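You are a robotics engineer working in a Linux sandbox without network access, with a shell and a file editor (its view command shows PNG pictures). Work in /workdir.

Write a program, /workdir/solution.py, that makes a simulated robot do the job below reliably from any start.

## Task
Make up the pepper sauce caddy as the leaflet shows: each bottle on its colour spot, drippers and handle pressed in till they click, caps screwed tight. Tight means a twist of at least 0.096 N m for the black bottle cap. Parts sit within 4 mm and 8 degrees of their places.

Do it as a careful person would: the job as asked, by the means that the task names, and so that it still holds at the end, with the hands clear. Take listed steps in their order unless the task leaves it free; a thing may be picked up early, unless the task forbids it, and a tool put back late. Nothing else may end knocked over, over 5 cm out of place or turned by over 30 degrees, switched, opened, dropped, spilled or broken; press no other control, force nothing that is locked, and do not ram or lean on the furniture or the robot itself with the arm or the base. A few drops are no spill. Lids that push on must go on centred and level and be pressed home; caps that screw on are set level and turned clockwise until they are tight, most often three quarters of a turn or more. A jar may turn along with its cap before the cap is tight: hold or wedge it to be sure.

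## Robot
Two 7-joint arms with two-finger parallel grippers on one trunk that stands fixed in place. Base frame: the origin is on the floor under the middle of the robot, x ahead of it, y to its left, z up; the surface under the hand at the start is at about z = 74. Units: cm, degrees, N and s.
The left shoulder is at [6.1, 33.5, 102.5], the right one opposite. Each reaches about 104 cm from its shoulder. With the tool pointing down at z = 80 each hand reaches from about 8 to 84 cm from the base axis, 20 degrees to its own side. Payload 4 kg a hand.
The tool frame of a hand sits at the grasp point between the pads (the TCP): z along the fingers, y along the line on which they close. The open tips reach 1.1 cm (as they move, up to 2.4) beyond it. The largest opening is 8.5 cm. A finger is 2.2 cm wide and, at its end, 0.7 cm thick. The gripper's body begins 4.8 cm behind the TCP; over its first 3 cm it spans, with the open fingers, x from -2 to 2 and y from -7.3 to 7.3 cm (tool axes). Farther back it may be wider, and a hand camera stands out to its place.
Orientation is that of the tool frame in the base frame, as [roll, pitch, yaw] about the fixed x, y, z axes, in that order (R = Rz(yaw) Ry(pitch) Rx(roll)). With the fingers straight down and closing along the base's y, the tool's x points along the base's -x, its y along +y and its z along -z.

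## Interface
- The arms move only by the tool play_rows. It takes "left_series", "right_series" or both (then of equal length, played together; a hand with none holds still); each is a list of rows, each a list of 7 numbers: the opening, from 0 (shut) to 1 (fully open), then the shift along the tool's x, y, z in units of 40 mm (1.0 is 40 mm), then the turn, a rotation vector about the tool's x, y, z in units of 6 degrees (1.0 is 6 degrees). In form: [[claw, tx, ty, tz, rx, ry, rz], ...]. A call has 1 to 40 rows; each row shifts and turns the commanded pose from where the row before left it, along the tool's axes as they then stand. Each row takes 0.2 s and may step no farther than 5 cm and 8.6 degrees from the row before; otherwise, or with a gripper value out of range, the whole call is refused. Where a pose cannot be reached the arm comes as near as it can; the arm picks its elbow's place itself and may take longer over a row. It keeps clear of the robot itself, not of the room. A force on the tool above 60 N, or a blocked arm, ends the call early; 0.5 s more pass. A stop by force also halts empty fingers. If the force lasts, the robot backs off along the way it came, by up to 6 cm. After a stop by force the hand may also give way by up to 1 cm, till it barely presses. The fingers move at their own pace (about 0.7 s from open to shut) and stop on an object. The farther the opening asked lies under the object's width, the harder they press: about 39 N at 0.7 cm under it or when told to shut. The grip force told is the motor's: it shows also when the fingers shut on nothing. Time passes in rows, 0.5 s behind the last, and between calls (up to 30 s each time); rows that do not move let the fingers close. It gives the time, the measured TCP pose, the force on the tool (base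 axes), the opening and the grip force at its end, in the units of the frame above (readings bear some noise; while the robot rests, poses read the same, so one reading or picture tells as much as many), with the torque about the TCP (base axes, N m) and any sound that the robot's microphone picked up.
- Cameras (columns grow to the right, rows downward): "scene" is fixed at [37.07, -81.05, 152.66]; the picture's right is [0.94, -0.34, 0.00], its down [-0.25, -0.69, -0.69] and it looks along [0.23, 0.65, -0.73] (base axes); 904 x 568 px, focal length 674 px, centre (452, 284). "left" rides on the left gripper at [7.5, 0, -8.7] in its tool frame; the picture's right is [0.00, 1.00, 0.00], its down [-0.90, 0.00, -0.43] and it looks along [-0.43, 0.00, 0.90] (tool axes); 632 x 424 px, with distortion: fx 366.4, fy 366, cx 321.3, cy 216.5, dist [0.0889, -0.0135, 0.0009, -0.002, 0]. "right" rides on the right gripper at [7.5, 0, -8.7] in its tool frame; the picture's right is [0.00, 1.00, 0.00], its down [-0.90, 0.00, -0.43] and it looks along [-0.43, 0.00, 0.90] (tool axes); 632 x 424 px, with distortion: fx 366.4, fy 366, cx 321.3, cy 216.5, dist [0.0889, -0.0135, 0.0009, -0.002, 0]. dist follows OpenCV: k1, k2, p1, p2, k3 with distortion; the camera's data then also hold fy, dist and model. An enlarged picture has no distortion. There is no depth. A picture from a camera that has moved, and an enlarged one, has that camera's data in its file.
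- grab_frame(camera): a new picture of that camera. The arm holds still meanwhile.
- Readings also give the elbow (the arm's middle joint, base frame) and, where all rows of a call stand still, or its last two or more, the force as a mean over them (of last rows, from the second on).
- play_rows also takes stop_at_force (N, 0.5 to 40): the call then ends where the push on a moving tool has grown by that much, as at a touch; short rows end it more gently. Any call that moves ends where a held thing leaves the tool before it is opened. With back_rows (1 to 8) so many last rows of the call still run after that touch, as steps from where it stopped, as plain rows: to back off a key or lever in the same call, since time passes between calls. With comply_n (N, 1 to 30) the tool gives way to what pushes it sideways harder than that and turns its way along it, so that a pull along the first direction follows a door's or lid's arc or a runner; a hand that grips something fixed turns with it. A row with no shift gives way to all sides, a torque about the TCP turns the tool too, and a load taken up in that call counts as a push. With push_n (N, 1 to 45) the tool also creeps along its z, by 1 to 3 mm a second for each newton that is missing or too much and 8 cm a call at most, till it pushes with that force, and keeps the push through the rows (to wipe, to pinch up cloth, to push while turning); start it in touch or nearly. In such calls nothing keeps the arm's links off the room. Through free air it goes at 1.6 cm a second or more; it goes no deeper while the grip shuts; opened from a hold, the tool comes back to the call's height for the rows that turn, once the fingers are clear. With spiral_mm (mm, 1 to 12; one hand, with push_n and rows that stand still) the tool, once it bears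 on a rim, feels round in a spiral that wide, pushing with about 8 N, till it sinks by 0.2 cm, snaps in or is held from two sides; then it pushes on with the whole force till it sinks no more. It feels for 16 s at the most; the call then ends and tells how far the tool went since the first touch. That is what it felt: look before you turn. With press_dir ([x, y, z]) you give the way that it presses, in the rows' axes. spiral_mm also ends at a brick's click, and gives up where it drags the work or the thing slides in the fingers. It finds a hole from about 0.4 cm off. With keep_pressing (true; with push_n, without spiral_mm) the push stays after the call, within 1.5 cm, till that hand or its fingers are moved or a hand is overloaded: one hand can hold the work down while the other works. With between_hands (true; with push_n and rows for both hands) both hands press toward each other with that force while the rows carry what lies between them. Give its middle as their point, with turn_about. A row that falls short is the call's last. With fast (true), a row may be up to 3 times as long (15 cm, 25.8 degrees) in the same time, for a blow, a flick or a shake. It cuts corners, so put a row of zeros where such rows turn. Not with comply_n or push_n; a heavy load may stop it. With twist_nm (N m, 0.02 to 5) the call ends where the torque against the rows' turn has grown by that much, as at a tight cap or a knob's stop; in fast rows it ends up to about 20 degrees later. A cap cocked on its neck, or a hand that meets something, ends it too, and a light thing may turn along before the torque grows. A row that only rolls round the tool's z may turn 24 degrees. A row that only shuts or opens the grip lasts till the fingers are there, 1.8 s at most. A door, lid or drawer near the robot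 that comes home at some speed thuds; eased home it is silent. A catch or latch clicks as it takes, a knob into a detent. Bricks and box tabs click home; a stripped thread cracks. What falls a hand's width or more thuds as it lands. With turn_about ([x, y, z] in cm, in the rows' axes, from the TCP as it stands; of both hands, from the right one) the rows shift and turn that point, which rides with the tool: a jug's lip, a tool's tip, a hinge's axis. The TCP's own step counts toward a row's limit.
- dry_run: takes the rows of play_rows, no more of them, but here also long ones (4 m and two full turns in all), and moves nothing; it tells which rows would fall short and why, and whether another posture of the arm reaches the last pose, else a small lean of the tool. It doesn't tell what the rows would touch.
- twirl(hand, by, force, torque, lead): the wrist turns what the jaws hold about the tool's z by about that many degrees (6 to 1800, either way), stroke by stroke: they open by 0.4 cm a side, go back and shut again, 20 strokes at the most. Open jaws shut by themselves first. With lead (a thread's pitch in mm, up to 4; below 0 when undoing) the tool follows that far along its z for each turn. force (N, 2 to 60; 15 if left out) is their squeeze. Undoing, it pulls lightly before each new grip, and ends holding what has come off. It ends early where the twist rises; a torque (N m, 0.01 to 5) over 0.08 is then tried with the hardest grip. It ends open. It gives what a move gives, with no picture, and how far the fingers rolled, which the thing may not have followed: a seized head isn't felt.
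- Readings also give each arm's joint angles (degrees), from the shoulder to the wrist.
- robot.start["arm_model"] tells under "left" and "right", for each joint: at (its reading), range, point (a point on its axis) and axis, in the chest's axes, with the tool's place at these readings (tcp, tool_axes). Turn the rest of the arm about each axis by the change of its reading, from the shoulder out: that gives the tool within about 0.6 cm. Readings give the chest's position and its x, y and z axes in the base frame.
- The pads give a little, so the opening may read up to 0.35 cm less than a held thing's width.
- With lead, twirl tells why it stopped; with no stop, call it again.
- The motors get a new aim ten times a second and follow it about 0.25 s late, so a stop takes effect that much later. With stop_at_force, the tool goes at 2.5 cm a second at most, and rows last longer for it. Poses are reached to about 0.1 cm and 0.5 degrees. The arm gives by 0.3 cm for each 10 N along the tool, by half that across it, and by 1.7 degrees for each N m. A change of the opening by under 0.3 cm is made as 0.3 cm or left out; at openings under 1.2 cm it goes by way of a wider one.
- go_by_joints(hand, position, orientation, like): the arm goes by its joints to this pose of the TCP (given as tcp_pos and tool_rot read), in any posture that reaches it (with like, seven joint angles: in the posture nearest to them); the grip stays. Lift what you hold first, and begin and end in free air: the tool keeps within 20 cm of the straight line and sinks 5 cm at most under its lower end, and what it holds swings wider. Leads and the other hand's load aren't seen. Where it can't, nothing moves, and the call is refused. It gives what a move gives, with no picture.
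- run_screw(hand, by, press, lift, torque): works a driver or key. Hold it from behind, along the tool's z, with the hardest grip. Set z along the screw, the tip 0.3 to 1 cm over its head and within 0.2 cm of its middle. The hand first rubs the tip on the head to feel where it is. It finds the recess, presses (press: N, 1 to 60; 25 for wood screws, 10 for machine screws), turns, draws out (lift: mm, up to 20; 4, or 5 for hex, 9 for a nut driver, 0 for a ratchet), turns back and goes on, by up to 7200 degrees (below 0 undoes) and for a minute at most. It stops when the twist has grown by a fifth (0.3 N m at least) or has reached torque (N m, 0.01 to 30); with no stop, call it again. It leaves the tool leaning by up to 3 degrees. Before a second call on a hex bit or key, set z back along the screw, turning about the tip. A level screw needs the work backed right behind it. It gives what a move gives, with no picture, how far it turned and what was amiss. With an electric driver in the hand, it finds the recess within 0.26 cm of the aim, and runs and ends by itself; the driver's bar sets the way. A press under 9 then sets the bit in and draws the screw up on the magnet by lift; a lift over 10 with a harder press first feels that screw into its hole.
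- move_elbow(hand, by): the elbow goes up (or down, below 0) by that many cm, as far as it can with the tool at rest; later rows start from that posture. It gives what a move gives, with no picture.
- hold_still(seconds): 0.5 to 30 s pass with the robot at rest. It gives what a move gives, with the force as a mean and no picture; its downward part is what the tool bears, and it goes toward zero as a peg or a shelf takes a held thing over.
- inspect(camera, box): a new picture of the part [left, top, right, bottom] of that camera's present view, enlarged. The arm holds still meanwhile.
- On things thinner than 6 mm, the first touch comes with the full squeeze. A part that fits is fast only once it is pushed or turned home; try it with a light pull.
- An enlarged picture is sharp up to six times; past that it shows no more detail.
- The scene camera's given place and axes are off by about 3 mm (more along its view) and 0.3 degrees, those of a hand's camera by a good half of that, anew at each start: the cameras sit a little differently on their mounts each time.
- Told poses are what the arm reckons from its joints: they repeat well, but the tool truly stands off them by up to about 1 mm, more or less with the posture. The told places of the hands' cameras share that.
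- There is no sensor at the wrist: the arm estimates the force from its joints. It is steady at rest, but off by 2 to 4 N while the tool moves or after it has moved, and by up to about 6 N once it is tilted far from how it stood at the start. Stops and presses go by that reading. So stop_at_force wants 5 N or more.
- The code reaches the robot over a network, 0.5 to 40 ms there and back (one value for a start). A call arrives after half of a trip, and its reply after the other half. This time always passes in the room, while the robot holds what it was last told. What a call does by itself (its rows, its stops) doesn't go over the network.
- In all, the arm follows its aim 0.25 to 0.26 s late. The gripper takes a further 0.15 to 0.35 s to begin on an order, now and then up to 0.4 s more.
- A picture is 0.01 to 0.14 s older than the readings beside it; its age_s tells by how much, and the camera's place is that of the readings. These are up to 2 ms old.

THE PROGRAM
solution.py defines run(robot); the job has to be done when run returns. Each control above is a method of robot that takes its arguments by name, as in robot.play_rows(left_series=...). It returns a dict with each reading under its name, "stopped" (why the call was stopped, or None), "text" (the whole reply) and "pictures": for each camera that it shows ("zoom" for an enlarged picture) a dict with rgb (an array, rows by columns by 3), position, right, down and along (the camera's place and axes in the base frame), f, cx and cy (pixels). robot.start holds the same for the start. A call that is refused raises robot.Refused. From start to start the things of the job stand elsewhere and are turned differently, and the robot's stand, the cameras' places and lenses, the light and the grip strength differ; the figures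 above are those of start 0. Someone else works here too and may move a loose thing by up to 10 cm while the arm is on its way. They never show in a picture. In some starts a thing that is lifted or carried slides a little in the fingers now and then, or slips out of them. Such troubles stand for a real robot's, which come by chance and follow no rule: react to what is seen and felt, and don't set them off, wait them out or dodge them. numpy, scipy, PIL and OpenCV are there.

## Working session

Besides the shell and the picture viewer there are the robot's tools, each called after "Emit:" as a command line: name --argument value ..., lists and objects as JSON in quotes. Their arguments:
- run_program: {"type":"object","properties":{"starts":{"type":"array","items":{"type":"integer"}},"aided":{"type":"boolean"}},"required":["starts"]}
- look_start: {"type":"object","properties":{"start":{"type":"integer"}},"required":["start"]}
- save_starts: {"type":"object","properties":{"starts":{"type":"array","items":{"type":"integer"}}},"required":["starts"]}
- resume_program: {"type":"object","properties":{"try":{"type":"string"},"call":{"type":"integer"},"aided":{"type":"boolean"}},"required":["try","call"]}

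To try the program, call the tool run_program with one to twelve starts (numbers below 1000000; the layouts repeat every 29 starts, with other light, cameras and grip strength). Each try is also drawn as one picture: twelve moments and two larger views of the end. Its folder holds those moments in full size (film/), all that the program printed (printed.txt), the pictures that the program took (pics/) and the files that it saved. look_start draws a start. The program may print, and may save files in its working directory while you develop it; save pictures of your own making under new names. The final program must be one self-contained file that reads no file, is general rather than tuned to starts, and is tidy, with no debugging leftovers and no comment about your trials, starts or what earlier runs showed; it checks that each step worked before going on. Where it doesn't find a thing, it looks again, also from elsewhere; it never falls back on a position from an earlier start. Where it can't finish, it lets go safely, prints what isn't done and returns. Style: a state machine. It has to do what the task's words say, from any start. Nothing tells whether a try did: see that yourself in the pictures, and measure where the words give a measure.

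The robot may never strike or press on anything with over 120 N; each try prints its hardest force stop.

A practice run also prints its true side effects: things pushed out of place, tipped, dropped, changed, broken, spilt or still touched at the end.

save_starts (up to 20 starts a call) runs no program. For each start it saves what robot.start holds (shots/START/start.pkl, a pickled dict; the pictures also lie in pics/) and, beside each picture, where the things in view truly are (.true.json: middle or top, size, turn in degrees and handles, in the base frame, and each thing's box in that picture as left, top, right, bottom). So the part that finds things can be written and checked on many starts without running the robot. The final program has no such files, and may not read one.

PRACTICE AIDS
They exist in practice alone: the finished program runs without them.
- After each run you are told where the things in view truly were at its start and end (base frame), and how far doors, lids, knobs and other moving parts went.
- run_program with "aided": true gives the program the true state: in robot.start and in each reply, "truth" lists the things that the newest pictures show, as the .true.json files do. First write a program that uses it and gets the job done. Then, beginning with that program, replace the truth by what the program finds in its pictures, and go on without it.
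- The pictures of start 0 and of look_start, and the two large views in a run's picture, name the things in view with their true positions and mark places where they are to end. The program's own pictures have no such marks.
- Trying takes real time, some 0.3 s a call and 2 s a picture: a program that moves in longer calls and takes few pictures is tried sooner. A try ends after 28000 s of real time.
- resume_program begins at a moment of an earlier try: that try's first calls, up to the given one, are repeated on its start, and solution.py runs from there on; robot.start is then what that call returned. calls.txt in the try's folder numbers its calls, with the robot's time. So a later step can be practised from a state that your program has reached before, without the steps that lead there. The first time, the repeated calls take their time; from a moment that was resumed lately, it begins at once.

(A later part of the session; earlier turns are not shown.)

```bash
cd /workdir && cat src/e_kinds.py src/f_find.py src/g_plan.py
```

```text
# ----------------------------------------------------------------------------
# Kinds of things: how each is told in a picture and where it may be gripped
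# ----------------------------------------------------------------------------

class Grip:
    """Where the fingertips stand in a part's frame, and the width that they close on."""

    def __init__(self, tips, width):
        self.tips, self.width = tips, width
        self.pose = tips @ shift(z=-finger_tip(width))


class Kind:
    """marks: groups of (look, points at one height); period: the turn after which it looks the same;
    grips: for the standing part; rests: the ways it can lie, from the least fallen on."""

    def __init__(self, name, shape, marks=(), period=180, grips=(), rests=()):
        self.name, self.shape, self.marks, self.period = name, shape, marks, period
        self.grips, self.rests = grips, rests
        self.turns = [turn(z=yaw) for yaw in range(0, 360, period or 15)]
        self.outline = np.vstack(shape.clouds())
        self.foot = self.outline[self.outline[:, 2] < 0.15]
        self.height = self.outline[:, 2].max()
        self.radius = norm(self.outline[:, :2]).max()
        self.middle = self.height / 2 * Z


class Rest:
    """A way for a fallen part to lie, so turned that a hand that leans toward -x can turn it further up.

    The fingers close along y on width, with their tips at one of the points."""

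    def __init__(self, pose, width, points):
        self.pose = pose
        self.grips = [Grip(inverse(pose) @ shift(*point) @ shift(z=0.7 * np.sin(np.radians(abs(pitch))))
                           @ upright(yaw, pitch), width)
                      for point in points for yaw in (0, 180) for pitch in range(-60, 61, 15)]


def toppled(height, middle):
    """The pose of a part that lies with its top toward -x and its axis at that height."""
    return shift(z=height) @ turn(y=-90) @ shift(z=-middle)


def border(half_x, half_y, height):
    xs, ys = np.linspace(-half_x, half_x, 9), np.linspace(-half_y, half_y, 7)
    return np.vstack([lattice(xs, ys[[0, -1]], [height]), lattice(xs[[0, -1]], ys, [height])])


def round_grips(width, height, rise, pitches):
    """Grips from all sides; leaning fingers stay higher by rise times the lean's tangent."""
    return [Grip(shift(z=height + rise * np.tan(np.radians(abs(pitch)))) @ upright(yaw, pitch), width)
            for yaw in range(0, 360, 15) for pitch in pitches]


def bottle_kind(colour):
    marks = [("solid", border(1.6, 1.6, 1.5)), ("solid", border(1.6, 1.6, 6.0)), ("clear", border(2.9, 2.9, 6.0)),
             (colour, circle(0.8, 7.0))]
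    return Kind(colour + " bottle", bottle_shape(), marks, 90,
                round_grips(2.2, COLLAR + 0.2, 0.8, (0, -12, 12, -24, 24, -33, 33)),
                [Rest(toppled(2.1, 5.0), 4.2, [(0, 0, 0.7)])])


def divider_kind(name, half, slot_on_top, places):
    grips = [Grip(shift(x, 0, 2.7) @ upright(yaw, pitch), 0.8)
             for x in places for yaw in (0, 180) for pitch in (0, -10, 10, -20, 20)]
    middle, end = PLATE_HEIGHT / 2, half - 2.6
    on_end = Rest(toppled(half, middle), 0.8, [(-0.3, 0, half + end - 0.5)])
    upside_down = Rest(shift(z=PLATE_HEIGHT) @ turn(x=180), 0.8, [(-end, 0, 1.8)])
    flat = Rest(shift(z=0.4) @ turn(x=-90) @ shift(z=-middle), PLATE_HEIGHT, [(-end, 0, 0.2), (end, 0, 0.2)])
    return Kind(name, divider_shape(half, slot_on_top), (), 180, grips, [on_end, upside_down, flat])


COLOURS = ("brown", "green", "yellow", "red")
BOTTLES = {colour: bottle_kind(colour) for colour in COLOURS}
LEAFLET = Kind("leaflet", leaflet_shape(),
               [("white", lattice([0.577 * z], np.linspace(-20, 20, 21), [z])) for z in (1.0, 5.0)]
               + [("clear", lattice([-1.0], np.linspace(-20, 20, 21), [0])),
                  ("clear", lattice([1.7], [-23.5, -22.3, 22.3, 23.5], [3.0]))], 360)
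STRIP = Kind("wooden strip", strip_shape(), [("pine", border(8.3, 1.4, 1.2)), ("clear", border(9.9, 2.9, 1.2))])
RACK = Kind("rack", rack_shape(),
            [("solid", border(8.8, 5.3, 0.4)), ("clear", border(10.4, 6.9, 0.4)), ("pine", border(8.5, 1, 2.4) + 4.5 * Y),
             ("solid", lattice(range(-7, 8), [RACK_PITCH], [RACK_FLOOR + BAR]))], 360)
CADDY = Kind("caddy", caddy_shape(),
             [("cedar", border(5.7, 5.45, RIM)), ("solid", border(8.0, 5.3, 0.4)), ("clear", border(9.5, 6.9, 0.4))],
             180, [Grip(shift(0, y, RIM - 2.6) @ upright(yaw, pitch), 1.0)
                   for y in (-5.45, 5.45) for yaw in (0, 180) for pitch in (0, -15, 15)])
LONG = divider_kind("long divider", 5.9, True, [0])
SHORT = divider_kind("short divider", 5.34, False, [-2, 2])
HANDLE = Kind("handle", handle_shape(), (), 180,
              [Grip(shift(z=BAR) @ upright(yaw, pitch, roll) @ shift(z=1.3), 1.8)
               for yaw in (0, 180) for pitch in (0, -12, 12) for roll in (-20, 20, -28, 28)],
              [Rest(turn(y=1.6) @ toppled(0.7, BAR / 2) @ turn(z=90), 1.0, [(-3, -SOCKET, 0.2), (-3, SOCKET, 0.2)])])
DRIPPER = Kind("dripper", dripper_shape(), [("white", circle(0.6, 1.4)), ("clear", circle(1.8, 1.2))], 0,
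               round_grips(2.1, PLUG + 0.2, 0.4, (0, -10, 10, -20, 20)),
               [Rest(toppled(1.0, 1.2), 2.1, [(0, 0, 0.2)])])
CAP = Kind("cap", cap_shape(), [("black", circle(0.9, 2.9)), ("solid", circle(0.9, 0.4)), ("clear", circle(2.2, 2.0))],
           0, round_grips(CAP_WIDTH, 1.4, 0, (0, -10, 10, -20, 20)),
           [Rest(toppled(CAP_WIDTH / 2, 1.9), CAP_WIDTH, [(0, 0, 0.4)])])


class Thing:
    """A thing on the table, in a hand, or on another thing that it then moves with."""

    def __init__(self, kind, pose, carrier=None):
        self.kind, self.carrier, self.local = kind, carrier, pose

    @property
    def pose(self):
        return self.carrier.pose @ self.local if self.carrier else self.local

    @property
    def middle(self):
        return apply(self.pose, self.kind.middle)

    def stands(self):
        return self.pose[2, 2] > 0.95

    def grips(self):
        """A fallen part may be taken in any way that leaves the fingers' line about level."""
        if self.stands():
            return self.kind.grips
        grips = [Grip(turned @ grip.tips, grip.width)
                 for turned in self.kind.turns for rest in self.kind.rests for grip in rest.grips]
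        ups = [self.pose[2] @ grip.pose for grip in grips]
        return [grip for grip, up in zip(grips, ups) if up[2] < -0.45 and abs(up[1]) < (0.6 if self.kind.period else 0.14)]

    def rests_on(self, other):
        """Whether this is the other thing or is carried by it."""
        return self is other or isinstance(self.carrier, Thing) and self.carrier.rests_on(other)

    def put(self, pose, carrier):
        self.carrier, self.local = carrier, inverse(carrier.pose) @ pose if carrier else pose


# ----------------------------------------------------------------------------
# Finding things in wide pictures of the table
# ----------------------------------------------------------------------------

# Colours as measured against the table's: log red / green, log blue / green, and the spread of each.
TINTS = {"grey": (0.39, 0.02, 0.12, 0.1), "cedar": (0.79, -0.32, 0.12, 0.14), "pine": (0.63, -0.36, 0.1, 0.14),
         "red": (1.45, -0.08, 0.36, 0.2), "brown": (0.68, -0.1, 0.2, 0.14), "yellow": (0.58, -1.4, 0.16, 0.55),
         "green": (-0.03, -0.75, 0.18, 0.32)}


class Survey:
    """Searches several views for a kind's marks; what has been found is left out of later searches."""

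    STEP = 0.4
    XS, YS = np.arange(24, 100, STEP), np.arange(-64, 64, STEP)

    def __init__(self, views):
        self.views, self.cache = views, {}
        self.looks = [self.looks_of(view) for view in views]
        self.unexplained = [np.ones(view.rgb.shape[:2], np.uint8) for view in views]
        for view, mask in zip(views, self.unexplained):
            for shape, pose, _ in view.blockers:
                self.blank(view, mask, shape, pose)

    @staticmethod
    def looks_of(view):
        """For each look, how well each pixel matches it."""
        top = lattice(np.arange(30, 85, 1.5), np.arange(-55, 55, 1.5), [TABLE])
        table = np.median(view.sample(view.project(top[view.sees(top)])[None])[0], 0)
        ratio = np.log((cv2.GaussianBlur(view.rgb, (0, 0), 0.8) + 4) / (table + 4))
        red, blue, light = ratio[..., 0] - ratio[..., 1], ratio[..., 2] - ratio[..., 1], ratio.mean(2)
        looks = {name: np.exp(-0.5 * (((red - a) / da) ** 2 + ((blue - b) / db) ** 2) ** 2 / 3)
                 for name, (a, b, da, db) in TINTS.items()}
        looks["solid"] = np.clip(np.maximum((np.hypot(red, blue) - 0.1) / 0.15, (-0.7 - light) / 0.3), 0, 1)
        looks["white"] = looks["grey"] * np.clip((light + 0.05) / 0.25, 0, 1)
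        looks["black"] = np.maximum(looks["grey"] * np.clip(-light / 0.3, 0, 1), np.clip((-0.9 - light) / 0.3, 0, 1))
        return looks

    @staticmethod
    def blank(view, mask, shape, pose):
        for cloud in shape.clouds(5):
            hull = cv2.convexHull(np.rint(view.project(apply(pose, cloud))).astype(np.int32))
            cv2.fillConvexPoly(mask, hull, 0)
            cv2.polylines(mask, [hull], True, 0, 5)

    def explain(self, thing):
        for view, mask in zip(self.views, self.unexplained):
            self.blank(view, mask, thing.kind.shape, thing.pose)
            view.blockers.append((thing.kind.shape, thing.pose, 0.1))

    def evidence(self, look, height):
        """A map of how well the views agree on that look at that height over the table."""
        if height not in self.cache:
            points = np.stack(np.broadcast_arrays(self.XS[:, None], self.YS, TABLE + height), -1)
            self.cache[height] = [view.project(points).astype(np.float32) for view in self.views]
        name = "solid" if look == "clear" else look
        values, seen = (np.array([cv2.remap(image, pixels, None, cv2.INTER_LINEAR)
                                  for image, pixels in zip(images, self.cache[height])])
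                        for images in ([looks[name] for looks in self.looks], self.unexplained))
        if name != "solid":
            return (values * seen).sum(0) / (seen.sum(0) + 0.3)
        hull = np.where(seen.any(0), np.where(seen, values, 1).min(0), 0.3)
        return 1 - hull if look == "clear" else hull

    def places(self, kind, count):
        """The best few places for a kind by its marks, as (score, pose)."""
        maps = [self.evidence(look, points[0, 2]).astype(np.float32) for look, points in kind.marks]
        yaws = np.arange(0, kind.period or 1, 4.0 if kind.radius > 5 else 10.0)
        best, best_yaw = np.zeros((2, len(self.XS), len(self.YS)))
        for yaw in yaws:
            score = 1.0
            for evidence, (look, points) in zip(maps, kind.marks):
                cells = np.rint(apply(turn(z=yaw), points)[:, :2] / self.STEP).astype(int)
                half = np.abs(cells).max()
                kernel = np.zeros((2 * half + 1,) * 2, np.float32)
                np.add.at(kernel, tuple((cells + half).T), 1 / len(cells))
                share = cv2.filter2D(evidence, -1, kernel, borderType=cv2.BORDER_REPLICATE)
                score = score * (share ** 2 if look == "clear" else share)
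            best, best_yaw = np.maximum(best, score), np.where(score > best, yaw, best_yaw)
        smooth, found = cv2.GaussianBlur(best, (0, 0), 0.8), []
        for _ in range(count):
            i, j = np.unravel_index(smooth.argmax(), smooth.shape)
            found.append((float(best[i, j]), shift(self.XS[i], self.YS[j], TABLE) @ turn(z=best_yaw[i, j])))
            cv2.circle(smooth, (int(j), int(i)), int(min(kind.radius + 0.8, 4) / self.STEP), 0, -1)
        return found

    def refine(self, kind, pose):
        """Fits a kind's edges near a pose on the table; gives the support and the pose."""
        def pose_of(n):
            return pose @ shift(n[0], n[1]) @ turn(z=n[2])
        spread = [0.3, 0.3, min(8.0, 25 / kind.radius) if kind.period else 1e-3]
        numbers, support, _ = fit_edges(self.views, kind.shape, pose_of, spread, 0.06)
        return support, pose_of(numbers)

    def find(self, kind):
        """The pose of the likeliest thing of this kind that is not yet explained, if there is one."""
        places = self.places(kind, 3)
        turns = (0, -25, 25) if kind.period == 90 else (0, 180) if kind is RACK else (0,)
        fits = [(score, *self.refine(kind, pose @ turn(z=by))) for score, pose in places for by in turns
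                if score >= max(0.2, 0.6 * places[0][0])]
        _, support, pose = max(fits, key=lambda fit: fit[0] * fit[1], default=(0, 0, None))
        return pose if support > 0.3 else None

    def spots(self, caddy):
        """Where each colour's spot lies in the caddy."""
        cells = [np.array([x, y, FLOOR]) for x, y in mirrored(CELL, CELL)]
        match = np.zeros((len(cells), len(COLOURS)))
        for (i, cell), (j, colour) in itertools.product(enumerate(cells), enumerate(COLOURS)):
            points = apply(caddy.pose, cell + circle(0.5, 0.15))
            values = [view.sample(view.project(points)[None], looks[colour])[0][view.sees(points)]
                      for view, looks in zip(self.views, self.looks)]
            match[i, j] = np.concatenate(values + [[0]]).mean()
        order = max(itertools.permutations(range(len(cells))), key=lambda o: match[o, range(len(o))].sum())
        if np.sort(match[order, range(len(order))])[1] < 0.3:
            raise Trouble("the colour spots are not plain to see")
        return {colour: cells[i] for colour, i in zip(COLOURS, order)}


# ----------------------------------------------------------------------------
# Grips and ways that keep clear of the things on the table
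# ----------------------------------------------------------------------------

STANDOFF = 6.0          # the hand looks at a thing from this far behind its grip
SPARE = 2.0             # the fingers open this much wider than a thing to take it
LET_GO = 1.4            # and this much to leave it
EASY_REACH = 63.0       # level distance from a shoulder up to which the hand can stand upright


def clearance(points, radii, things):
    """The smallest gap between some balls and the things."""
    gap = 9.0
    for thing in things:
        local = apply(inverse(thing.pose), points)
        near = norm(local[:, :2]) - radii < thing.kind.radius + 3
        if near.any():
            gap = min(gap, (thing.kind.shape.distance(local[near]) - radii[near]).min())
    return float(gap)


def hand_clearance(pose, width, things):
    balls = hand_balls(round(width, 1))
    points = apply(pose, balls[:, :3])
    return min(clearance(points, balls[:, 3], things), (points[:, 2] - balls[:, 3]).min() - TABLE)


def part_clearance(kind, pose, things):
    return clearance(apply(pose, kind.outline), np.zeros(len(kind.outline)), things)


def crowding(gap):
    return np.inf if gap < 0.12 else (max(0.0, 1.5 - gap) / 0.7) ** 2


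def headroom(arm, goal, things):
    """The tool's height at which it passes over the loose things near its way, even if they were moved."""
    way = np.linspace(arm.aim[:2, 3], goal[:2, 3], 20)
    tops = [thing.kind.height for thing in things if thing.carrier is None and thing.kind.grips
            and norm(way - thing.pose[:2, 3]).min() < 18]
    hanging = finger_tip(arm.opening)
    if arm.held:
        hanging = goal[2, 3] - apply(goal @ arm.held.local, arm.held.kind.outline)[:, 2].min()
    return TABLE + max(tops, default=0) + 1.0 + hanging


def route(arm, goal, things):
    """The lowest clear way to a pose: up, across and down."""
    def gap(pose):
        room = hand_clearance(pose, max(arm.width, arm.opening), things)
        if arm.held:
            load = pose @ arm.held.local
            room = min(room, part_clearance(arm.held.kind, load, things),
                       apply(load, arm.held.kind.outline)[:, 2].min() - TABLE)
        return room

    def clear(path, needed):
        return all(gap(pose) >= needed for pose in path)

    start, step = arm.aim, 3.0 if arm.held else 4.0
    spin, at_start, at_goal = arm.spin_to(goal), gap(start), gap(goal)
    if apart(start, goal) < 1.5 and abs(spin) < 10 and clear(line(start, goal, 1.0), min(at_start, at_goal, 1) - 0.3):
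        return line(start, goal, step)
    lowest = max(start[2, 3], goal[2, 3])
    if apart(start, goal) > 8:
        lowest = max(lowest, headroom(arm, goal, things))
    for height in np.arange(lowest, TABLE + 42, 1.5):
        up, over = (arm.within_reach(shift(z=height - pose[2, 3]) @ pose) for pose in (start, goal))
        if (clear(line(up, over, 2.0, spin), 2.2) and clear(line(start, up, 1.5), min(at_start, 1) - 0.3)
                and clear(line(over, goal, 1.5), min(at_goal, 1) - 0.3)):
            return line(start, up, step) + [up] + line(up, over, step, spin) + [over] + line(over, goal, step)
    raise Trouble(f"no clear way for the {arm.side} hand")


class Grasp:
    """A way to take a thing: the tool's poses from the look to the grip, and from there until it is free."""

    def __init__(self, arm, thing, grip):
        self.arm, self.thing, self.grip, self.width = arm, thing, grip.pose, grip.width

    def is_like(self, other):
        off = inverse(self.grip) @ other.grip
        return (self.arm is other.arm and self.thing is other.thing
                and norm(off[:3, 3]) < 1.5 and norm(rotation_vector(off)) < 9)

    def ways(self):
        thing = self.thing
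        if thing.kind is SHORT and thing.carrier:
            return self.under_the_handle()
        at = thing.pose @ self.grip
        return [at @ shift(z=-STANDOFF), at], [shift(z=3.0) @ at]

    def under_the_handle(self):
        """The short divider stands so near the handle that the hand has to lean away from that."""
        rack = self.thing.carrier.pose
        plate = inverse(rack) @ self.thing.pose
        plate = shift(plate[0, 3], 0, RACK_FLOOR) @ turn(z=180 * round(heading(plate) / 180))

        def leaning(angle, about, lift=0.0):
            return rack @ shift(z=about + lift) @ turn(x=angle) @ shift(z=-about) @ plate @ self.grip

        return ([leaning(20, 3.2) @ shift(z=-STANDOFF), leaning(20, 3.2), leaning(7.5, 1.0)],
                [leaning(10, 1.0, 0.5), leaning(16, 1.0, 1.0), leaning(22, 1.0, 1.8), leaning(22, 1.0, 4.0)])

    def slant(self, pose):
        """The cost of the hand's lean while the thing is in that pose."""
        return (lean(pose @ self.grip) / (11 if self.thing.kind is CAP else 21)) ** 2

    def strain(self):
        thing, (way_in, way_out) = self.thing, self.ways()
        camera_over_short_end = thing.kind is SHORT and thing.stands() and self.grip[0, 3] * self.grip[0, 0] > 0
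        return (max(self.arm.strain(pose) for pose in way_in + way_out) + self.slant(thing.pose)
                + 4 * camera_over_short_end)

    def crowding(self, things):
        thing, (way_in, way_out) = self.thing, self.ways()
        others = [other for other in things if other is not thing]
        poses = [pose for a, b in zip(way_in, way_in[1:]) for pose in line(a, b, 2.0)] + way_in[:1]
        gap = min([hand_clearance(pose, self.width + SPARE, others) for pose in poses]
                  + [hand_clearance(pose, self.width, others) for pose in way_in[-1:] + way_out])
        eye, sight = (way_in[0] @ self.arm.camera)[:3, 3], apply(thing.pose, thing.kind.outline)
        hidden = np.any([other.kind.shape.hides(apply(inverse(other.pose), sight), apply(inverse(other.pose), eye))
                         for other in others if other is not thing.carrier and apart(other.pose, thing.pose) < 20]
                        + [np.zeros(len(sight), bool)], 0)
        return crowding(gap) + 6 * hidden.mean()


def free_places(part, arms, things):
    """Seats on the table that are clear of other things and easy to reach, as (cost, pose).

    A fallen part is best stood up, or else laid so that it is easy to turn further up."""
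    kind, is_caddy = part.kind, part.kind is CADDY
    spots = lattice(range(36, 68, 2), range(-16, 17, 2) if is_caddy else range(-42, 43, 3), [TABLE])
    reaches = norm(spots[:, None, :2] - [arm.shoulder[:2] for arm in arms])
    far = reaches.max(1) if is_caddy else reaches.min(1)
    costs = (np.maximum(0, np.abs(far - 52) - 4) / 5) ** 2 + norm(spots - part.pose[:3, 3]) / 20
    options = [(cost, shift(*spot)) for cost, spot, reach in zip(costs, spots, far) if reach < EASY_REACH - 1]
    ways = [(0, [np.eye(4)])] * (kind is not HANDLE)
    if not part.stands():
        ways += [(20 * stage, [rest.pose @ turned for turned in kind.turns[:2]])
                 for stage, rest in enumerate(kind.rests, 1)]
    seats = []
    for (penalty, poses), yaw in itertools.product(ways, range(-180, 180, 30)):
        corners = apply(poses[0], kind.outline)
        footprint = apply(turn(z=yaw), lattice(*np.linspace(corners.min(0), corners.max(0), 9).T[:2], [1.0]))

        def crowded(option):
            gap = clearance(apply(option[1], footprint), np.full(len(footprint), 0.0 if is_caddy else 5.0), things)
            return np.inf if gap < (1.2 if is_caddy else -3) else (max(0, 3 - gap) / (1.2 if is_caddy else 2.5)) ** 2

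        best, cost = cheapest(options, lambda option: option[0], crowded)
        if best:
            seats += [(cost + penalty + (penalty > 0) * (yaw / 45) ** 2, best[1] @ turn(z=yaw) @ pose) for pose in poses]
    return seats


def cheapest(options, first_cost, further_cost):
    """The option with the least sum of two costs, and that sum; the dearer cost is reckoned only where needed."""
    best, least = None, np.inf
    for cost, option in sorted(((first_cost(o), o) for o in options), key=lambda pair: pair[0]):
        if cost >= least:
            break
        cost += further_cost(option)
        if cost < least:
            best, least = option, cost
    return best, least


def viewpoint(arm, target, pose, distance):
    """The tool's pose, turned as given, from which its camera looks at a point from that far."""
    camera = pose @ arm.camera
    return shift(*np.array(target) - distance * camera[:3, 2] - camera[:3, 3]) @ pose


def lookouts(arm, point, things, count):
    """Poses from which the hand's camera sees a place on the table from different sides."""
    def cost(pose):
        room = hand_clearance(pose, arm.opening, things)
        if arm.held:
            room = min(room, part_clearance(arm.held.kind, pose @ arm.held.local, things))
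        eye = (pose @ arm.camera)[:3, 3]
        hidden = [t.kind.shape.hides(apply(inverse(t.pose), point + circle(3, 0.5)), apply(inverse(t.pose), eye))
                  for t in things]
        return arm.strain(pose) + crowding(room - 2) + 4 * np.any(hidden, 0).mean()

    turns = [turn(z=yaw) @ frame(rotation=arm.aim[:3, :3]) if arm.held else upright(yaw, pitch)
             for yaw in range(0, 360, 20) for pitch in ((0,) if arm.held else (0, 15, 30))]
    poses = [viewpoint(arm, point, pose, distance) for pose in turns for distance in (36, 44)]
    costs, sights = np.array([cost(p) for p in poses]), np.array([(p @ arm.camera)[:3, 2] for p in poses])
    for _ in range(count):
        best = costs.argmin()
        if costs[best] < np.inf:
            yield poses[best]
        costs += 6 * np.exp(-(norm(sights - sights[best]) / 0.4) ** 2)
```

```bash
cd /workdir && sed -n 1,330p src/h_job.py
```

```text
# ----------------------------------------------------------------------------
# The job as a state machine
# ----------------------------------------------------------------------------

# Views of the table for the left hand (mirrored for the right): x, y, the tool's yaw and pitch, distance.
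SIDE_VIEWS = ((58, 30, 40, 0, 48), (72, 30, 180, 36, 46), (52, 40, -70, 0, 42))
MIDDLE_VIEWS = ((76, -4, 150, 40, 46), (60, 2, 20, 0, 48))
PARKED = SIDE_VIEWS[-1]
VIEW_CHANGES = ((0, 0, 0, 0, 0), (-6, 8, -25, 0, 2), (-3, -8, 20, 0, -4))
# Where a part bears on the rim, the next tries go aside by these steps: toward the camera, across, and turned.
ASIDE = ((0, 0, 0), (0, 0, 0), (1, 0, 0), (-1, 0, 0), (0, 1, 0), (0, -1, 0), (0, 0, 1), (0, 0, -1),
         (2, 0, 0), (-2, 0, 0), (1, 1, 0), (-1, -1, 0), (1, -1, 0), (-1, 1, 0))
TIGHT, FIRM = 0.18, 0.33    # N m: a twist that proves a cap tight though the reading is rough, and the most to use
PATIENCE = 14               # troubles and detours for one step


class Missing(Trouble):
    def __init__(self, thing):
        super().__init__(f"the {thing.kind.name} is not where it was")
        self.thing = thing


class Step:
    """One part to be put into its seat on a base or, without a base, onto a free place of the table.

    Heights over the seat: at entry the two meet, from gap above that the hand aims, and at slack the part
    counts as in. A step that is given its part is a detour, which only makes that part fit to be taken."""

    def __init__(self, name, kind, base=None, seat=None, entry=0.0, gap=1.5, slack=0.35, part=None):
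        self.name, self.kind, self.base, self.seat = name, kind, base, seat
        self.entry, self.gap, self.slack = entry, gap, slack
        self.part, self.is_detour = part, part is not None


class Job:
    """Each state is a method that returns the next one; a Trouble leads to the state recover."""

    def __init__(self, robot):
        self.arms = [Arm(robot, side) for side in ("right", "left")]
        self.arm = self.arms[-1]
        self.first_views = [arm.calibrate() for arm in self.arms]
        self.things, self.steps, self.undone, self.failed_grasps, self.lost = [], [], [], [], []
        self.grasp = self.seat = None
        self.troubles = self.searches = self.misses = self.clicks = self.rounds = 0

    def run(self):
        state = self.survey
        while state:
            try:
                state = state()
            except Trouble as trouble:
                state = self.recover(trouble)

    # Helpers: what is where

    @property
    def step(self):
        return self.steps[0]

    def all_of(self, kind):
        return [thing for thing in self.things if thing.kind is kind]

    def obstacles(self, *but):
        return [thing for thing in self.things if not isinstance(thing.carrier, Arm) and thing not in but]

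    def seat_pose(self):
        return self.step.base.pose @ self.seat if self.step.base else self.seat

    def tool_over_seat(self, height):
        return shift(z=height) @ self.seat_pose() @ inverse(self.step.part.local)

    def height_left(self):
        """How far the highest point of the part's foot is over its seat."""
        part = self.step.part
        return (apply(part.pose, part.kind.foot) - apply(self.seat_pose(), part.kind.foot))[:, 2].max()

    def hover_height(self, seat):
        """How high over its seat the part is clear of all things, whichever way it is a little off."""
        step = self.step
        if not step.base:
            return step.gap
        height = 13.0 if step.kind is HANDLE and not step.is_detour else step.entry + step.gap
        while height < 16 and part_clearance(step.kind, shift(z=height) @ seat, self.obstacles(step.part)) < 1.4:
            height += 0.5
        return height

    # Helpers: moving

    def travel(self, arm, goal):
        arm.go(route(arm, goal, self.obstacles()))

    def take_post(self, arm, post):
        x, y, yaw, pitch, distance = post
        pose = viewpoint(arm, (x, arm.outward * y, TABLE), upright(arm.outward * yaw, pitch), distance)
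        if arm.joints[1] < 0:
            arm.unwind(pose)
        self.travel(arm, pose)

    def use(self, arm):
        if arm is not self.arm:
            self.take_post(self.arm, PARKED)
            self.arm = arm

    def let_go(self):
        """Leaves the part in its seat."""
        self.step.part.put(self.seat_pose(), self.step.base)
        self.arm.held = None
        self.arm.set_opening(self.grasp.width + LET_GO)

    # Helpers: looking

    def look_round(self, change):
        """Pictures of the whole table from both hands."""
        views = []
        for arm, posts in zip(self.arms, (SIDE_VIEWS, MIDDLE_VIEWS[::-1] + SIDE_VIEWS[1::-1] + SIDE_VIEWS[2:])):
            if self.things:
                self.use(arm)
            for post in posts:
                self.take_post(arm, np.add(post, change) if post != PARKED else post)
                views.append(arm.look())
        return views

    def sight(self, thing, spread, points=None):
        """Looks closely at a thing; gives the support and its pose. spread is the doubt in level axes."""
        arm, pose = self.arm, thing.pose
        if points is None:
            points = thing.kind.outline
        view = arm.look(np.vstack([apply(pose, points) + aside for aside in circle(2.5 * spread[0], 0, 4)]))
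        view.blockers += [(other.kind.shape, other.pose, 0.05) for other in self.obstacles(thing)
                          if apart(other.pose, pose) < 25]
        axes = pose if thing.stands() else shift(*thing.middle)

        def fit(aside):
            def pose_of(n):
                return axes @ shift(*aside) @ nudge(n) @ inverse(axes) @ pose
            numbers, support, _ = fit_edges([view], thing.kind.shape, pose_of, spread)
            return support, pose_of(numbers)

        fits = [fit(np.zeros(3))]
        if fits[0][0] < 0.6:
            fits += [(support - 0.05, found) for support, found in map(fit, circle(2.5 * spread[0], 0, 6))]
        return max(fits, key=lambda pair: pair[0])

    def view_of_load(self):
        """A picture of the held part, with all poses in the tool's frame."""
        arm, part = self.arm, self.arm.held
        view = arm.look(np.vstack([apply(part.pose, part.kind.outline) + aside for aside in circle(0.7, 0, 4)]))
        view.blockers = view.blockers[:1] + [(other.kind.shape, other.pose, 0.05) for other in self.obstacles()
                                             if apart(other.pose, part.pose) < 15]
        return view.seen_from(arm.pose)

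    def sight_load(self, widely=True):
        """Looks how the held part sits in the fingers, in which it may have slid or swung by its weight.

        The handle's posts are faint against the caddy, so it is looked at from several heights on the way down."""
        arm, part = self.arm, self.arm.held
        views, pads = [self.view_of_load()], shift(z=finger_tip(arm.width) - 0.7)
        twist = {0: 0.01, 90: 2.0}.get(part.kind.period, 0.4)

        def fit(local, wide=1, roll=0.4, doubt=0.0):
            def local_of(n):
                return pads @ nudge([*n[:5], 0]) @ inverse(pads) @ local @ turn(z=n[5])
            spread = [0.12 * wide, 0.07, 0.1 * wide, roll, 1.2 * wide, twist]
            numbers, support, _ = fit_edges(views, part.kind.shape, local_of, spread)
            return support - 0.01 * (wide - 1) - doubt, local_of(numbers)

        fits = [fit(part.local)]
        if widely and part.kind is HANDLE and not self.step.is_detour:
            for _ in range(2):
                arm.move(shift(z=-2.5) @ arm.aim)
                views.append(self.view_of_load())
            fits = [fit(part.local @ shift(z=BAR) @ turn(x=roll) @ shift(z=-BAR), wide, 0.8)
                    for roll in np.arange(-9, 10, 1.5) for wide in (1, 3)]
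        elif widely:
            down = -arm.pose[2, :3]
            lever = np.cross(apply(part.local, part.kind.middle) - pads[:3, 3], down)[1]
            swings = np.sign(lever) * np.arange(0, 20 if abs(lever) > 1 else 1, 4)
            fits += [fit(shift(*drop * down) @ pads @ turn(y=swing) @ inverse(pads) @ part.local, doubt=0.04)
                     for drop in (0, 0.4, 0.8, 1.2) for swing in swings]
        if widely:
            fits += [fit(best_of(fits), wide) for wide in (4, 9)]
        return fit(best_of(fits))

    def measure_load(self, widely=True):
        support, local = self.sight_load(widely)
        if support < 0.4:
            raise Trouble(f"the {self.arm.held.kind.name} is not plain to see in the fingers")
        self.arm.held.local = local

    def measure_base(self):
        """Looks where the seat is now; a bottle with its dripper in is told by the dripper."""
        step = self.step
        target, points = step.base, None
        if step.kind is CAP:
            target, = [thing for thing in self.all_of(DRIPPER) if thing.carrier is step.base]
        if step.kind is DRIPPER:
            points = np.vstack([circle(1.6, MOUTH), circle(1.6, COLLAR)])
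        support, pose = self.sight(target, [0.15, 0.15, 0.06, 0.01, 0.01, 1.0], points)
        if support < 0.5:
            support, pose = self.sight(target, [0.6, 0.6, 0.06, 0.01, 0.01, 4.0], points)
        if support < 0.45:
            raise Missing(step.base.carrier or step.base)
        step.base.put(pose if target is step.base else pose @ inverse(target.local), step.base.carrier)

    # Helpers: choosing

    def choose(self, grasps, is_held=False):
        """Chooses among grasps, and the way round that the part goes in. Tells whether any will do."""
        step, choice = self.step, {}
        if step.base:
            seats = [(0, step.base.pose @ step.seat @ turned) for turned in step.kind.turns]
        else:
            seats = free_places(step.part, self.arms, self.obstacles(step.part))
        if not seats:
            return False
        hover = shift(z=self.hover_height(seats[0][1]))

        def first_cost(grasp):
            arm = grasp.arm
            change = 1.0 if arm is not self.arm else abs(arm.spin_to(grasp.ways()[0][0])) / 500
            return (grasp.strain() + change + apart(grasp.thing.pose, seats[0][1]) / 30
                    + 10 * sum(grasp.is_like(other) for other in self.failed_grasps))

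        def further_cost(grasp):
            arm, grip, cost = grasp.arm, grasp.grip, 0 if is_held else grasp.crowding(self.obstacles())
            if cost == np.inf:
                return cost
            others, twist = self.obstacles(grasp.thing, step.base), arm.posture(grasp.thing.pose @ grip)[4]

            def strain(option):
                extra, seat = option
                if (seat @ grip)[2, 2] > -0.4:
                    return np.inf
                return (extra + max(arm.strain(seat @ grip), arm.strain(hover @ seat @ grip)) + grasp.slant(seat)
                        + abs(arm.posture(seat @ grip)[4] - twist) / 500)

            def crowded(option):
                tool = option[1] @ grip
                return crowding(min(hand_clearance(pose, grasp.width + LET_GO, others)
                                    for pose in (tool, hover @ tool, tool @ shift(z=-STANDOFF)))) / 2

            choice[grasp], more = cheapest(seats, strain, crowded)
            return cost + more

        grasp, _ = cheapest(grasps, (lambda _: 0) if is_held else first_cost, further_cost)
        if grasp:
            self.grasp, step.part, seat = grasp, grasp.thing, choice[grasp][1]
            self.seat = inverse(step.base.pose) @ seat if step.base else seat
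        return grasp is not None

    def grasps_of(self, parts):
        return [Grasp(arm, part, grip) for part in parts for grip in part.grips() for arm in self.arms]

    def plan_detour(self, part, grasps, is_held=False):
        """Puts a step first that sets a part down where it can be taken afresh: the handle in its rack if that
        can be done, else on the table."""
        detours = [Step(f"{part.kind.name} set down", part.kind, part=part)]
        if part.kind is HANDLE:
            seat, rack = shift(0, RACK_PITCH, RACK_FLOOR), self.all_of(RACK)[0]
            detours.insert(0, Step("handle put back", HANDLE, rack, seat, 2.0, 1.5, 0.6, part))
        for detour in detours:
            self.steps.insert(0, detour)
            if self.choose(grasps, is_held):
                return True
            self.steps.pop(0)
        return False

    # States: the plain course of the job

    def survey(self):
        """Finds all things and lists the steps of the leaflet."""
        survey, things = Survey(self.first_views + self.look_round(VIEW_CHANGES[self.troubles % 3])), []
        self.first_views = []
        for kind in [LEAFLET, CADDY, RACK, STRIP, *list(BOTTLES.values())[::-1]] + [CAP] * 4 + [DRIPPER] * 4:
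            pose = survey.find(kind)
            if pose is None:
                raise Trouble(f"no {kind.name} in sight")
            found = [Thing(kind, pose)]
            if kind is RACK:
                found += [Thing(part, shift(0, y, RACK_FLOOR), found[0])
                          for part, y in ((LONG, -RACK_PITCH), (SHORT, 0), (HANDLE, RACK_PITCH))]
            for thing in found:
                survey.explain(thing)
            things += found
        caddy = things[1]
        spots, floor = survey.spots(caddy), shift(z=FLOOR)
        self.things, self.troubles = things, 0
        bottles = [self.all_of(BOTTLES[colour])[0] for colour in COLOURS]
        if max(norm(caddy.pose[:2, 3] - arm.shoulder[:2]) for arm in self.arms) > EASY_REACH:
            self.steps.append(Step("caddy brought nearer", CADDY))
        self.steps += [Step("long divider", LONG, caddy, floor, RIM - FLOOR, 2.0),
                       Step("short divider", SHORT, caddy, floor @ turn(z=90), RIM - FLOOR, 2.0)]
        self.steps += [Step(colour + " bottle", BOTTLES[colour], caddy, shift(*spots[colour]), RIM - FLOOR, 2.0)
                       for colour in COLOURS]
        self.steps += [Step("dripper of the " + bottle.kind.name, DRIPPER, bottle, shift(z=MOUTH - PLUG),
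                            PLUG, 3.0, 0.45) for bottle in bottles]
        self.steps += [Step("cap of the " + bottle.kind.name, CAP, bottle, shift(z=COLLAR + 0.1), 2.4, 4.5, 1.8)
                       for bottle in bottles]
        self.steps.append(Step("handle", HANDLE, caddy, floor, SOCKET_TOP - FLOOR, 1.0, 0.6))
        return self.plan

    def plan(self):
        """Chooses the part, the hand and the grip; a part that has fallen or is hard to take is set down first."""
        if not self.steps:
            return self.finish
        step = self.step
        parts = [t for t in self.all_of(step.kind) if t.carrier is None or t.carrier.kind is RACK]
        step.part = parts[0]
        if self.choose(self.grasps_of([part for part in parts if part.stands()])):
            return self.approach
        self.troubles += 1
        if self.troubles <= PATIENCE and any(self.plan_detour(part, self.grasps_of([part])) for part in parts):
            return self.approach
        raise Trouble(f"no clear grip on the {step.kind.name}")

    def approach(self):
        """Brings the hand over the part and looks where it is now."""
        part = self.step.part
        self.use(self.grasp.arm)
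        self.arm.opening = self.grasp.width + SPARE
        self.travel(self.arm, self.grasp.ways()[0][0])
        yaw = min(8.0, 12 / part.kind.radius) if part.kind.period else 0.01
        spread = [0.3, 0.3, 0.06, 1.5 if part.carrier else 0.01, 0.01, yaw]
        support, pose = self.sight(part, spread if part.stands() else [0.25, 0.25, 0.05, 0.5, 0.5, 2.0])
        if support < 0.45:
            raise Missing(part)
        part.put(pose, part.carrier)
        return self.take
```

```bash
cd /workdir && sed -n 330,600p src/h_job.py
```

```text
        return self.take

    def take(self):
        arm, part, width = self.arm, self.step.part, self.grasp.width
        way_in, way_out = self.grasp.ways()
        arm.settle(way_in[0], np.zeros((1, 3)), 0.12)
        if not arm.follow(through(way_in, 0.5), stop_at_force=12):
            if norm(arm.pose[:3, 3] - way_in[-1][:3, 3]) > 0.4:
                raise Trouble(f"the fingers met something on their way to the {part.kind.name}")
            arm.move(shift(z=0.15) @ arm.pose)
        arm.set_opening(width - 0.8)
        if abs(arm.width - width) > 0.35:
            raise Trouble(f"the fingers closed to {arm.width:.1f} cm on the {part.kind.name}")
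        part.carrier, part.local, arm.held, arm.held_width = arm, inverse(self.grasp.grip), part, width
        arm.go(through([arm.aim] + way_out, 0.6))
        return self.carry

    def carry(self):
        self.misses, self.rounds, self.clicks = 0, 0, self.arm.clicks
        self.travel(self.arm, self.tool_over_seat(self.hover_height(self.seat_pose())))
        return self.aim

    def aim(self):
        """Looks at the held part and at its seat, and again from nearer where the first look was from afar."""
        arm, step = self.arm, self.step
        self.measure_load()
        if not step.base:
            return self.lower
        self.measure_base()
        near, height = step.entry + step.gap, self.height_left()
        if height > near + 2:
            arm.go(through([arm.aim, self.tool_over_seat(height), self.tool_over_seat(near)], 1.5), stop_at_force=12)
            self.measure_load(widely=False)
            self.measure_base()
        return self.enter

    def enter(self):
        """Feels the part's foot past the rim."""
        arm, step = self.arm, self.step
        along, across, turned = 0.07 * np.array(ASIDE[self.misses])
        pivot = shift(*self.seat_pose()[:3, 3]) @ turn(z=heading(arm.aim))
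        aside = pivot @ shift(along, across) @ turn(z=np.degrees(turned / max(step.kind.radius, 3))) @ inverse(pivot)
        arm.settle(aside @ self.tool_over_seat(step.entry + 0.3), apply(step.part.local, step.kind.foot))
        arm.follow(line(arm.aim, shift(z=-1.1) @ arm.aim, 0.1), stop_at_force=7)
        if step.kind.radius > 4:
            self.measure_load(widely=step.kind is not HANDLE)
        return self.lower if self.height_left() < step.entry - 0.3 else self.miss

    def lower(self):
        arm, step = self.arm, self.step
        if not step.base:
            arm.settle(self.tool_over_seat(0.6), apply(step.part.local, step.kind.outline), 0.08)
        start, left = arm.aim, self.height_left()
        near = shift(z=-max(0.0, left - step.slack - 0.2)) @ start
        arm.follow(line(start, near, 0.35) + line(near, shift(z=-left - 0.35) @ start, 0.1), stop_at_force=9)
        if step.base and self.height_left() > step.slack:
            return self.miss
        if step.is_detour:
            return self.release
        return {DRIPPER: self.press, HANDLE: self.push_home, CAP: self.screw}.get(step.kind, self.release)

    def miss(self):
        self.misses += 1
        self.arm.move(shift(z=self.hover_height(self.seat_pose()) - self.height_left()) @ self.arm.pose, 1.0)
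        if self.misses == len(ASIDE):
            raise Trouble(f"the {self.step.kind.name} does not go in")
        return self.aim

    def press(self):
        """Presses the held part in till it clicks."""
        for force in (22, 30):
            self.arm.push_down(force)
            if self.arm.clicks > self.clicks:
                return self.release
        return self.push_home

    def push_home(self):
        """Lets go of the part and presses on its top with shut fingers till it clicks."""
        arm, step = self.arm, self.step
        self.let_go()
        arm.move(arm.aim @ shift(z=-4.5), 1.5)
        arm.set_opening(0)
        yaw, top = split(arm.aim)[1], step.kind.height + (0.3 if step.kind is HANDLE else 0)
        for along, force in ((0, 40), (-5.5, 40), (5.5, 40), (0, 45)) if step.kind is HANDLE else ((0, 40),):
            point = shift(*apply(step.part.pose, (along, 0, top)))
            pose = min((point @ upright(yaw, pitch, roll) @ shift(z=-finger_tip(1.1))
                        for pitch in (0, -10, 10) for roll in (0, -10, 10)), key=lambda p: arm.strain(p) + lean(p) / 5)
            arm.move(shift(z=1.5) @ pose, 2.0)
            arm.follow(line(arm.aim, shift(z=-0.5) @ pose, 0.25), stop_at_force=8)
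            arm.push_down(force)
            arm.move(shift(z=1.5) @ pose, 1.0)
            if along > 0 and arm.clicks > self.clicks:
                break
        if arm.clicks == self.clicks:
            self.undone.append(f"{step.name} (no click was heard)")
        arm.opening = 5.0
        self.travel(arm, self.seat_pose() @ self.grasp.grip @ shift(z=-STANDOFF))
        return self.check

    def screw(self):
        """Lets the cap settle on its thread and sets the hand upright round it."""
        arm, cap = self.arm, self.step.part
        self.let_go()
        arm.move(shift(*cap.pose[:3, 3] + 1.7 * Z) @ upright(split(arm.pose)[1]) @ shift(z=-finger_tip(CAP_WIDTH)), 1)
        return self.run_down

    def run_down(self):
        arm = self.arm
        arm.call("twirl", hand=arm.side, by=900, force=20, torque=0.06, lead=2.5)
        arm.aim, arm.opening = arm.pose, arm.width
        return self.tighten

    def tighten(self):
        """Turns the cap on while bearing down, which holds the caddy still, then turns the bottle back square."""
        arm, push = self.arm, 20
        arm.set_opening(CAP_WIDTH - 0.8)
        arm.bear_down(push, [arm.aim] * 7)
        idle, twist = arm.twist, 0.0
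        for _ in range(9):
            arm.bear_down(push, [arm.aim @ turn(z=angle) for angle in (1, 2, 3, 3, 3, 3)])
            twist = max(twist, arm.twist - idle)
            if twist > FIRM:
                break
        arm.ease_off(push)
        arm.follow([arm.aim @ turn(z=-angle) for angle in (2, 4, 6)])
        self.rounds += 1
        if twist < TIGHT and self.rounds < 4:
            return self.screw
        if twist < TIGHT:
            self.undone.append(f"{self.step.name} (it did not come tight)")
        return self.release

    def release(self):
        self.let_go()
        self.arm.move(self.arm.aim @ shift(z=-STANDOFF), 1.5)
        return self.check

    def check(self):
        step = self.step
        support, pose = self.sight(step.part, [0.12, 0.12, 0.15, 0.5, 0.5, 1.0])
        if support < 0.4 or norm(pose[:3, 3] - step.part.pose[:3, 3]) > 0.6:
            raise Trouble(f"the {step.kind.name} does not sit in its place")
        return self.next_step

    def next_step(self):
        if not self.steps.pop(0).is_detour:
            self.troubles, self.failed_grasps = 0, []
        return self.plan

    def finish(self):
        self.take_post(self.arm, PARKED)
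        return self.report

    def report(self):
        left = self.undone + [step.name for step in self.steps if not step.is_detour]
        for name in left if self.things else ["all of it, as not all things were found"]:
            print("Not done:", name)

    # States: after a trouble

    def recover(self, trouble):
        """Decides what to do about a trouble; moves nothing."""
        arm = self.arm
        print("Trouble:", trouble)
        self.troubles += 1
        for each in self.arms:
            each.aim = each.pose
        has_slipped = arm.has_lost_load()
        if has_slipped:
            arm.held.put(arm.held.pose, None)
            arm.held = None
        if self.troubles > PATIENCE + 2 or not self.steps and self.things:
            return self.report
        if self.troubles > (PATIENCE if self.things else 3):
            return self.give_up
        if not self.things:
            return self.survey
        part = self.step.part
        if arm.held:
            self.lost = [trouble.thing] if isinstance(trouble, Missing) else []
            return self.lift_clear
        if not has_slipped and not isinstance(trouble, Missing) and self.grasp:
            self.failed_grasps.append(self.grasp)
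        self.lost = [thing for thing in self.things if thing.carrier is None and part.rests_on(thing)
                     and thing is not part] + [part]
        return self.back_off

    def lift_clear(self):
        """Lifts the held part clear; then looks for its lost base, or sets the part down to take it afresh."""
        arm = self.arm
        arm.move(arm.within_reach(shift(z=4.0) @ arm.aim), 1.0)
        if self.lost:
            return self.search
        if self.step.is_detour:
            self.steps.pop(0)
        self.failed_grasps.append(self.grasp)
        if not self.plan_detour(arm.held, [self.grasp], True) and not self.choose([self.grasp], True):
            raise Trouble(f"no place to set the {arm.held.kind.name} down")
        return self.carry

    def back_off(self):
        arm = self.arm
        arm.set_opening(max(arm.width, self.grasp.width + LET_GO) if self.grasp else arm.width)
        if hand_clearance(arm.pose, arm.opening, self.things) < 3:
            arm.move(arm.within_reach(arm.aim @ shift(z=-STANDOFF)), 1.5)
        return self.search

    def search(self):
        """Looks from several sides for things that were moved or have fallen; then over the whole table."""
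        arm = self.arm
        others = [thing for thing in self.obstacles() if not any(thing.rests_on(lost) for lost in self.lost)]
        self.searches += 1
        if self.searches % 3 or arm.held:
            views = []
            point = np.array([*self.lost[-1].middle[:2], TABLE]) + circle(7, 0, 5)[self.searches % 5] * (self.searches > 1)
            for pose in lookouts(arm, point, others, 4):
                self.travel(arm, pose)
                views.append(arm.look())
        else:
            views = self.look_round(VIEW_CHANGES[self.searches // 3 % 3])
        survey = Survey(views)
        for thing in others:
            survey.explain(thing)
        for lost in self.lost:
            self.relocate(lost, survey)
        self.searches = 0
        if arm.held:
            return self.carry
        return self.resume

    def relocate(self, lost, survey):
        pose = survey.find(lost.kind) if lost.kind.marks else None
        if pose is None:
            raise Missing(lost)
        if lost.kind is CADDY:
            pose = pose @ turn(z=180 * round(wrap(heading(lost.pose) - heading(pose)) / 180))
        lost.put(pose, None)

    def resume(self):
        if self.step.is_detour:
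            self.steps.pop(0)
        return self.plan

    def give_up(self):
        """Lowers what is held till it touches, lets go, and takes the hand away."""
        arm = self.arm
        if arm.held:
            drop = apply(arm.held.pose, arm.held.kind.outline)[:, 2].min() - TABLE + 0.5
            arm.follow(line(arm.aim, shift(z=-drop) @ arm.aim, 0.5), stop_at_force=8)
            arm.held.put(arm.held.pose, None)
            arm.held = None
            arm.set_opening(arm.width + LET_GO)
            arm.move(arm.within_reach(arm.aim @ shift(z=-STANDOFF)), 1.5)
        return self.finish


def run(robot):
    Job(robot).run()
```

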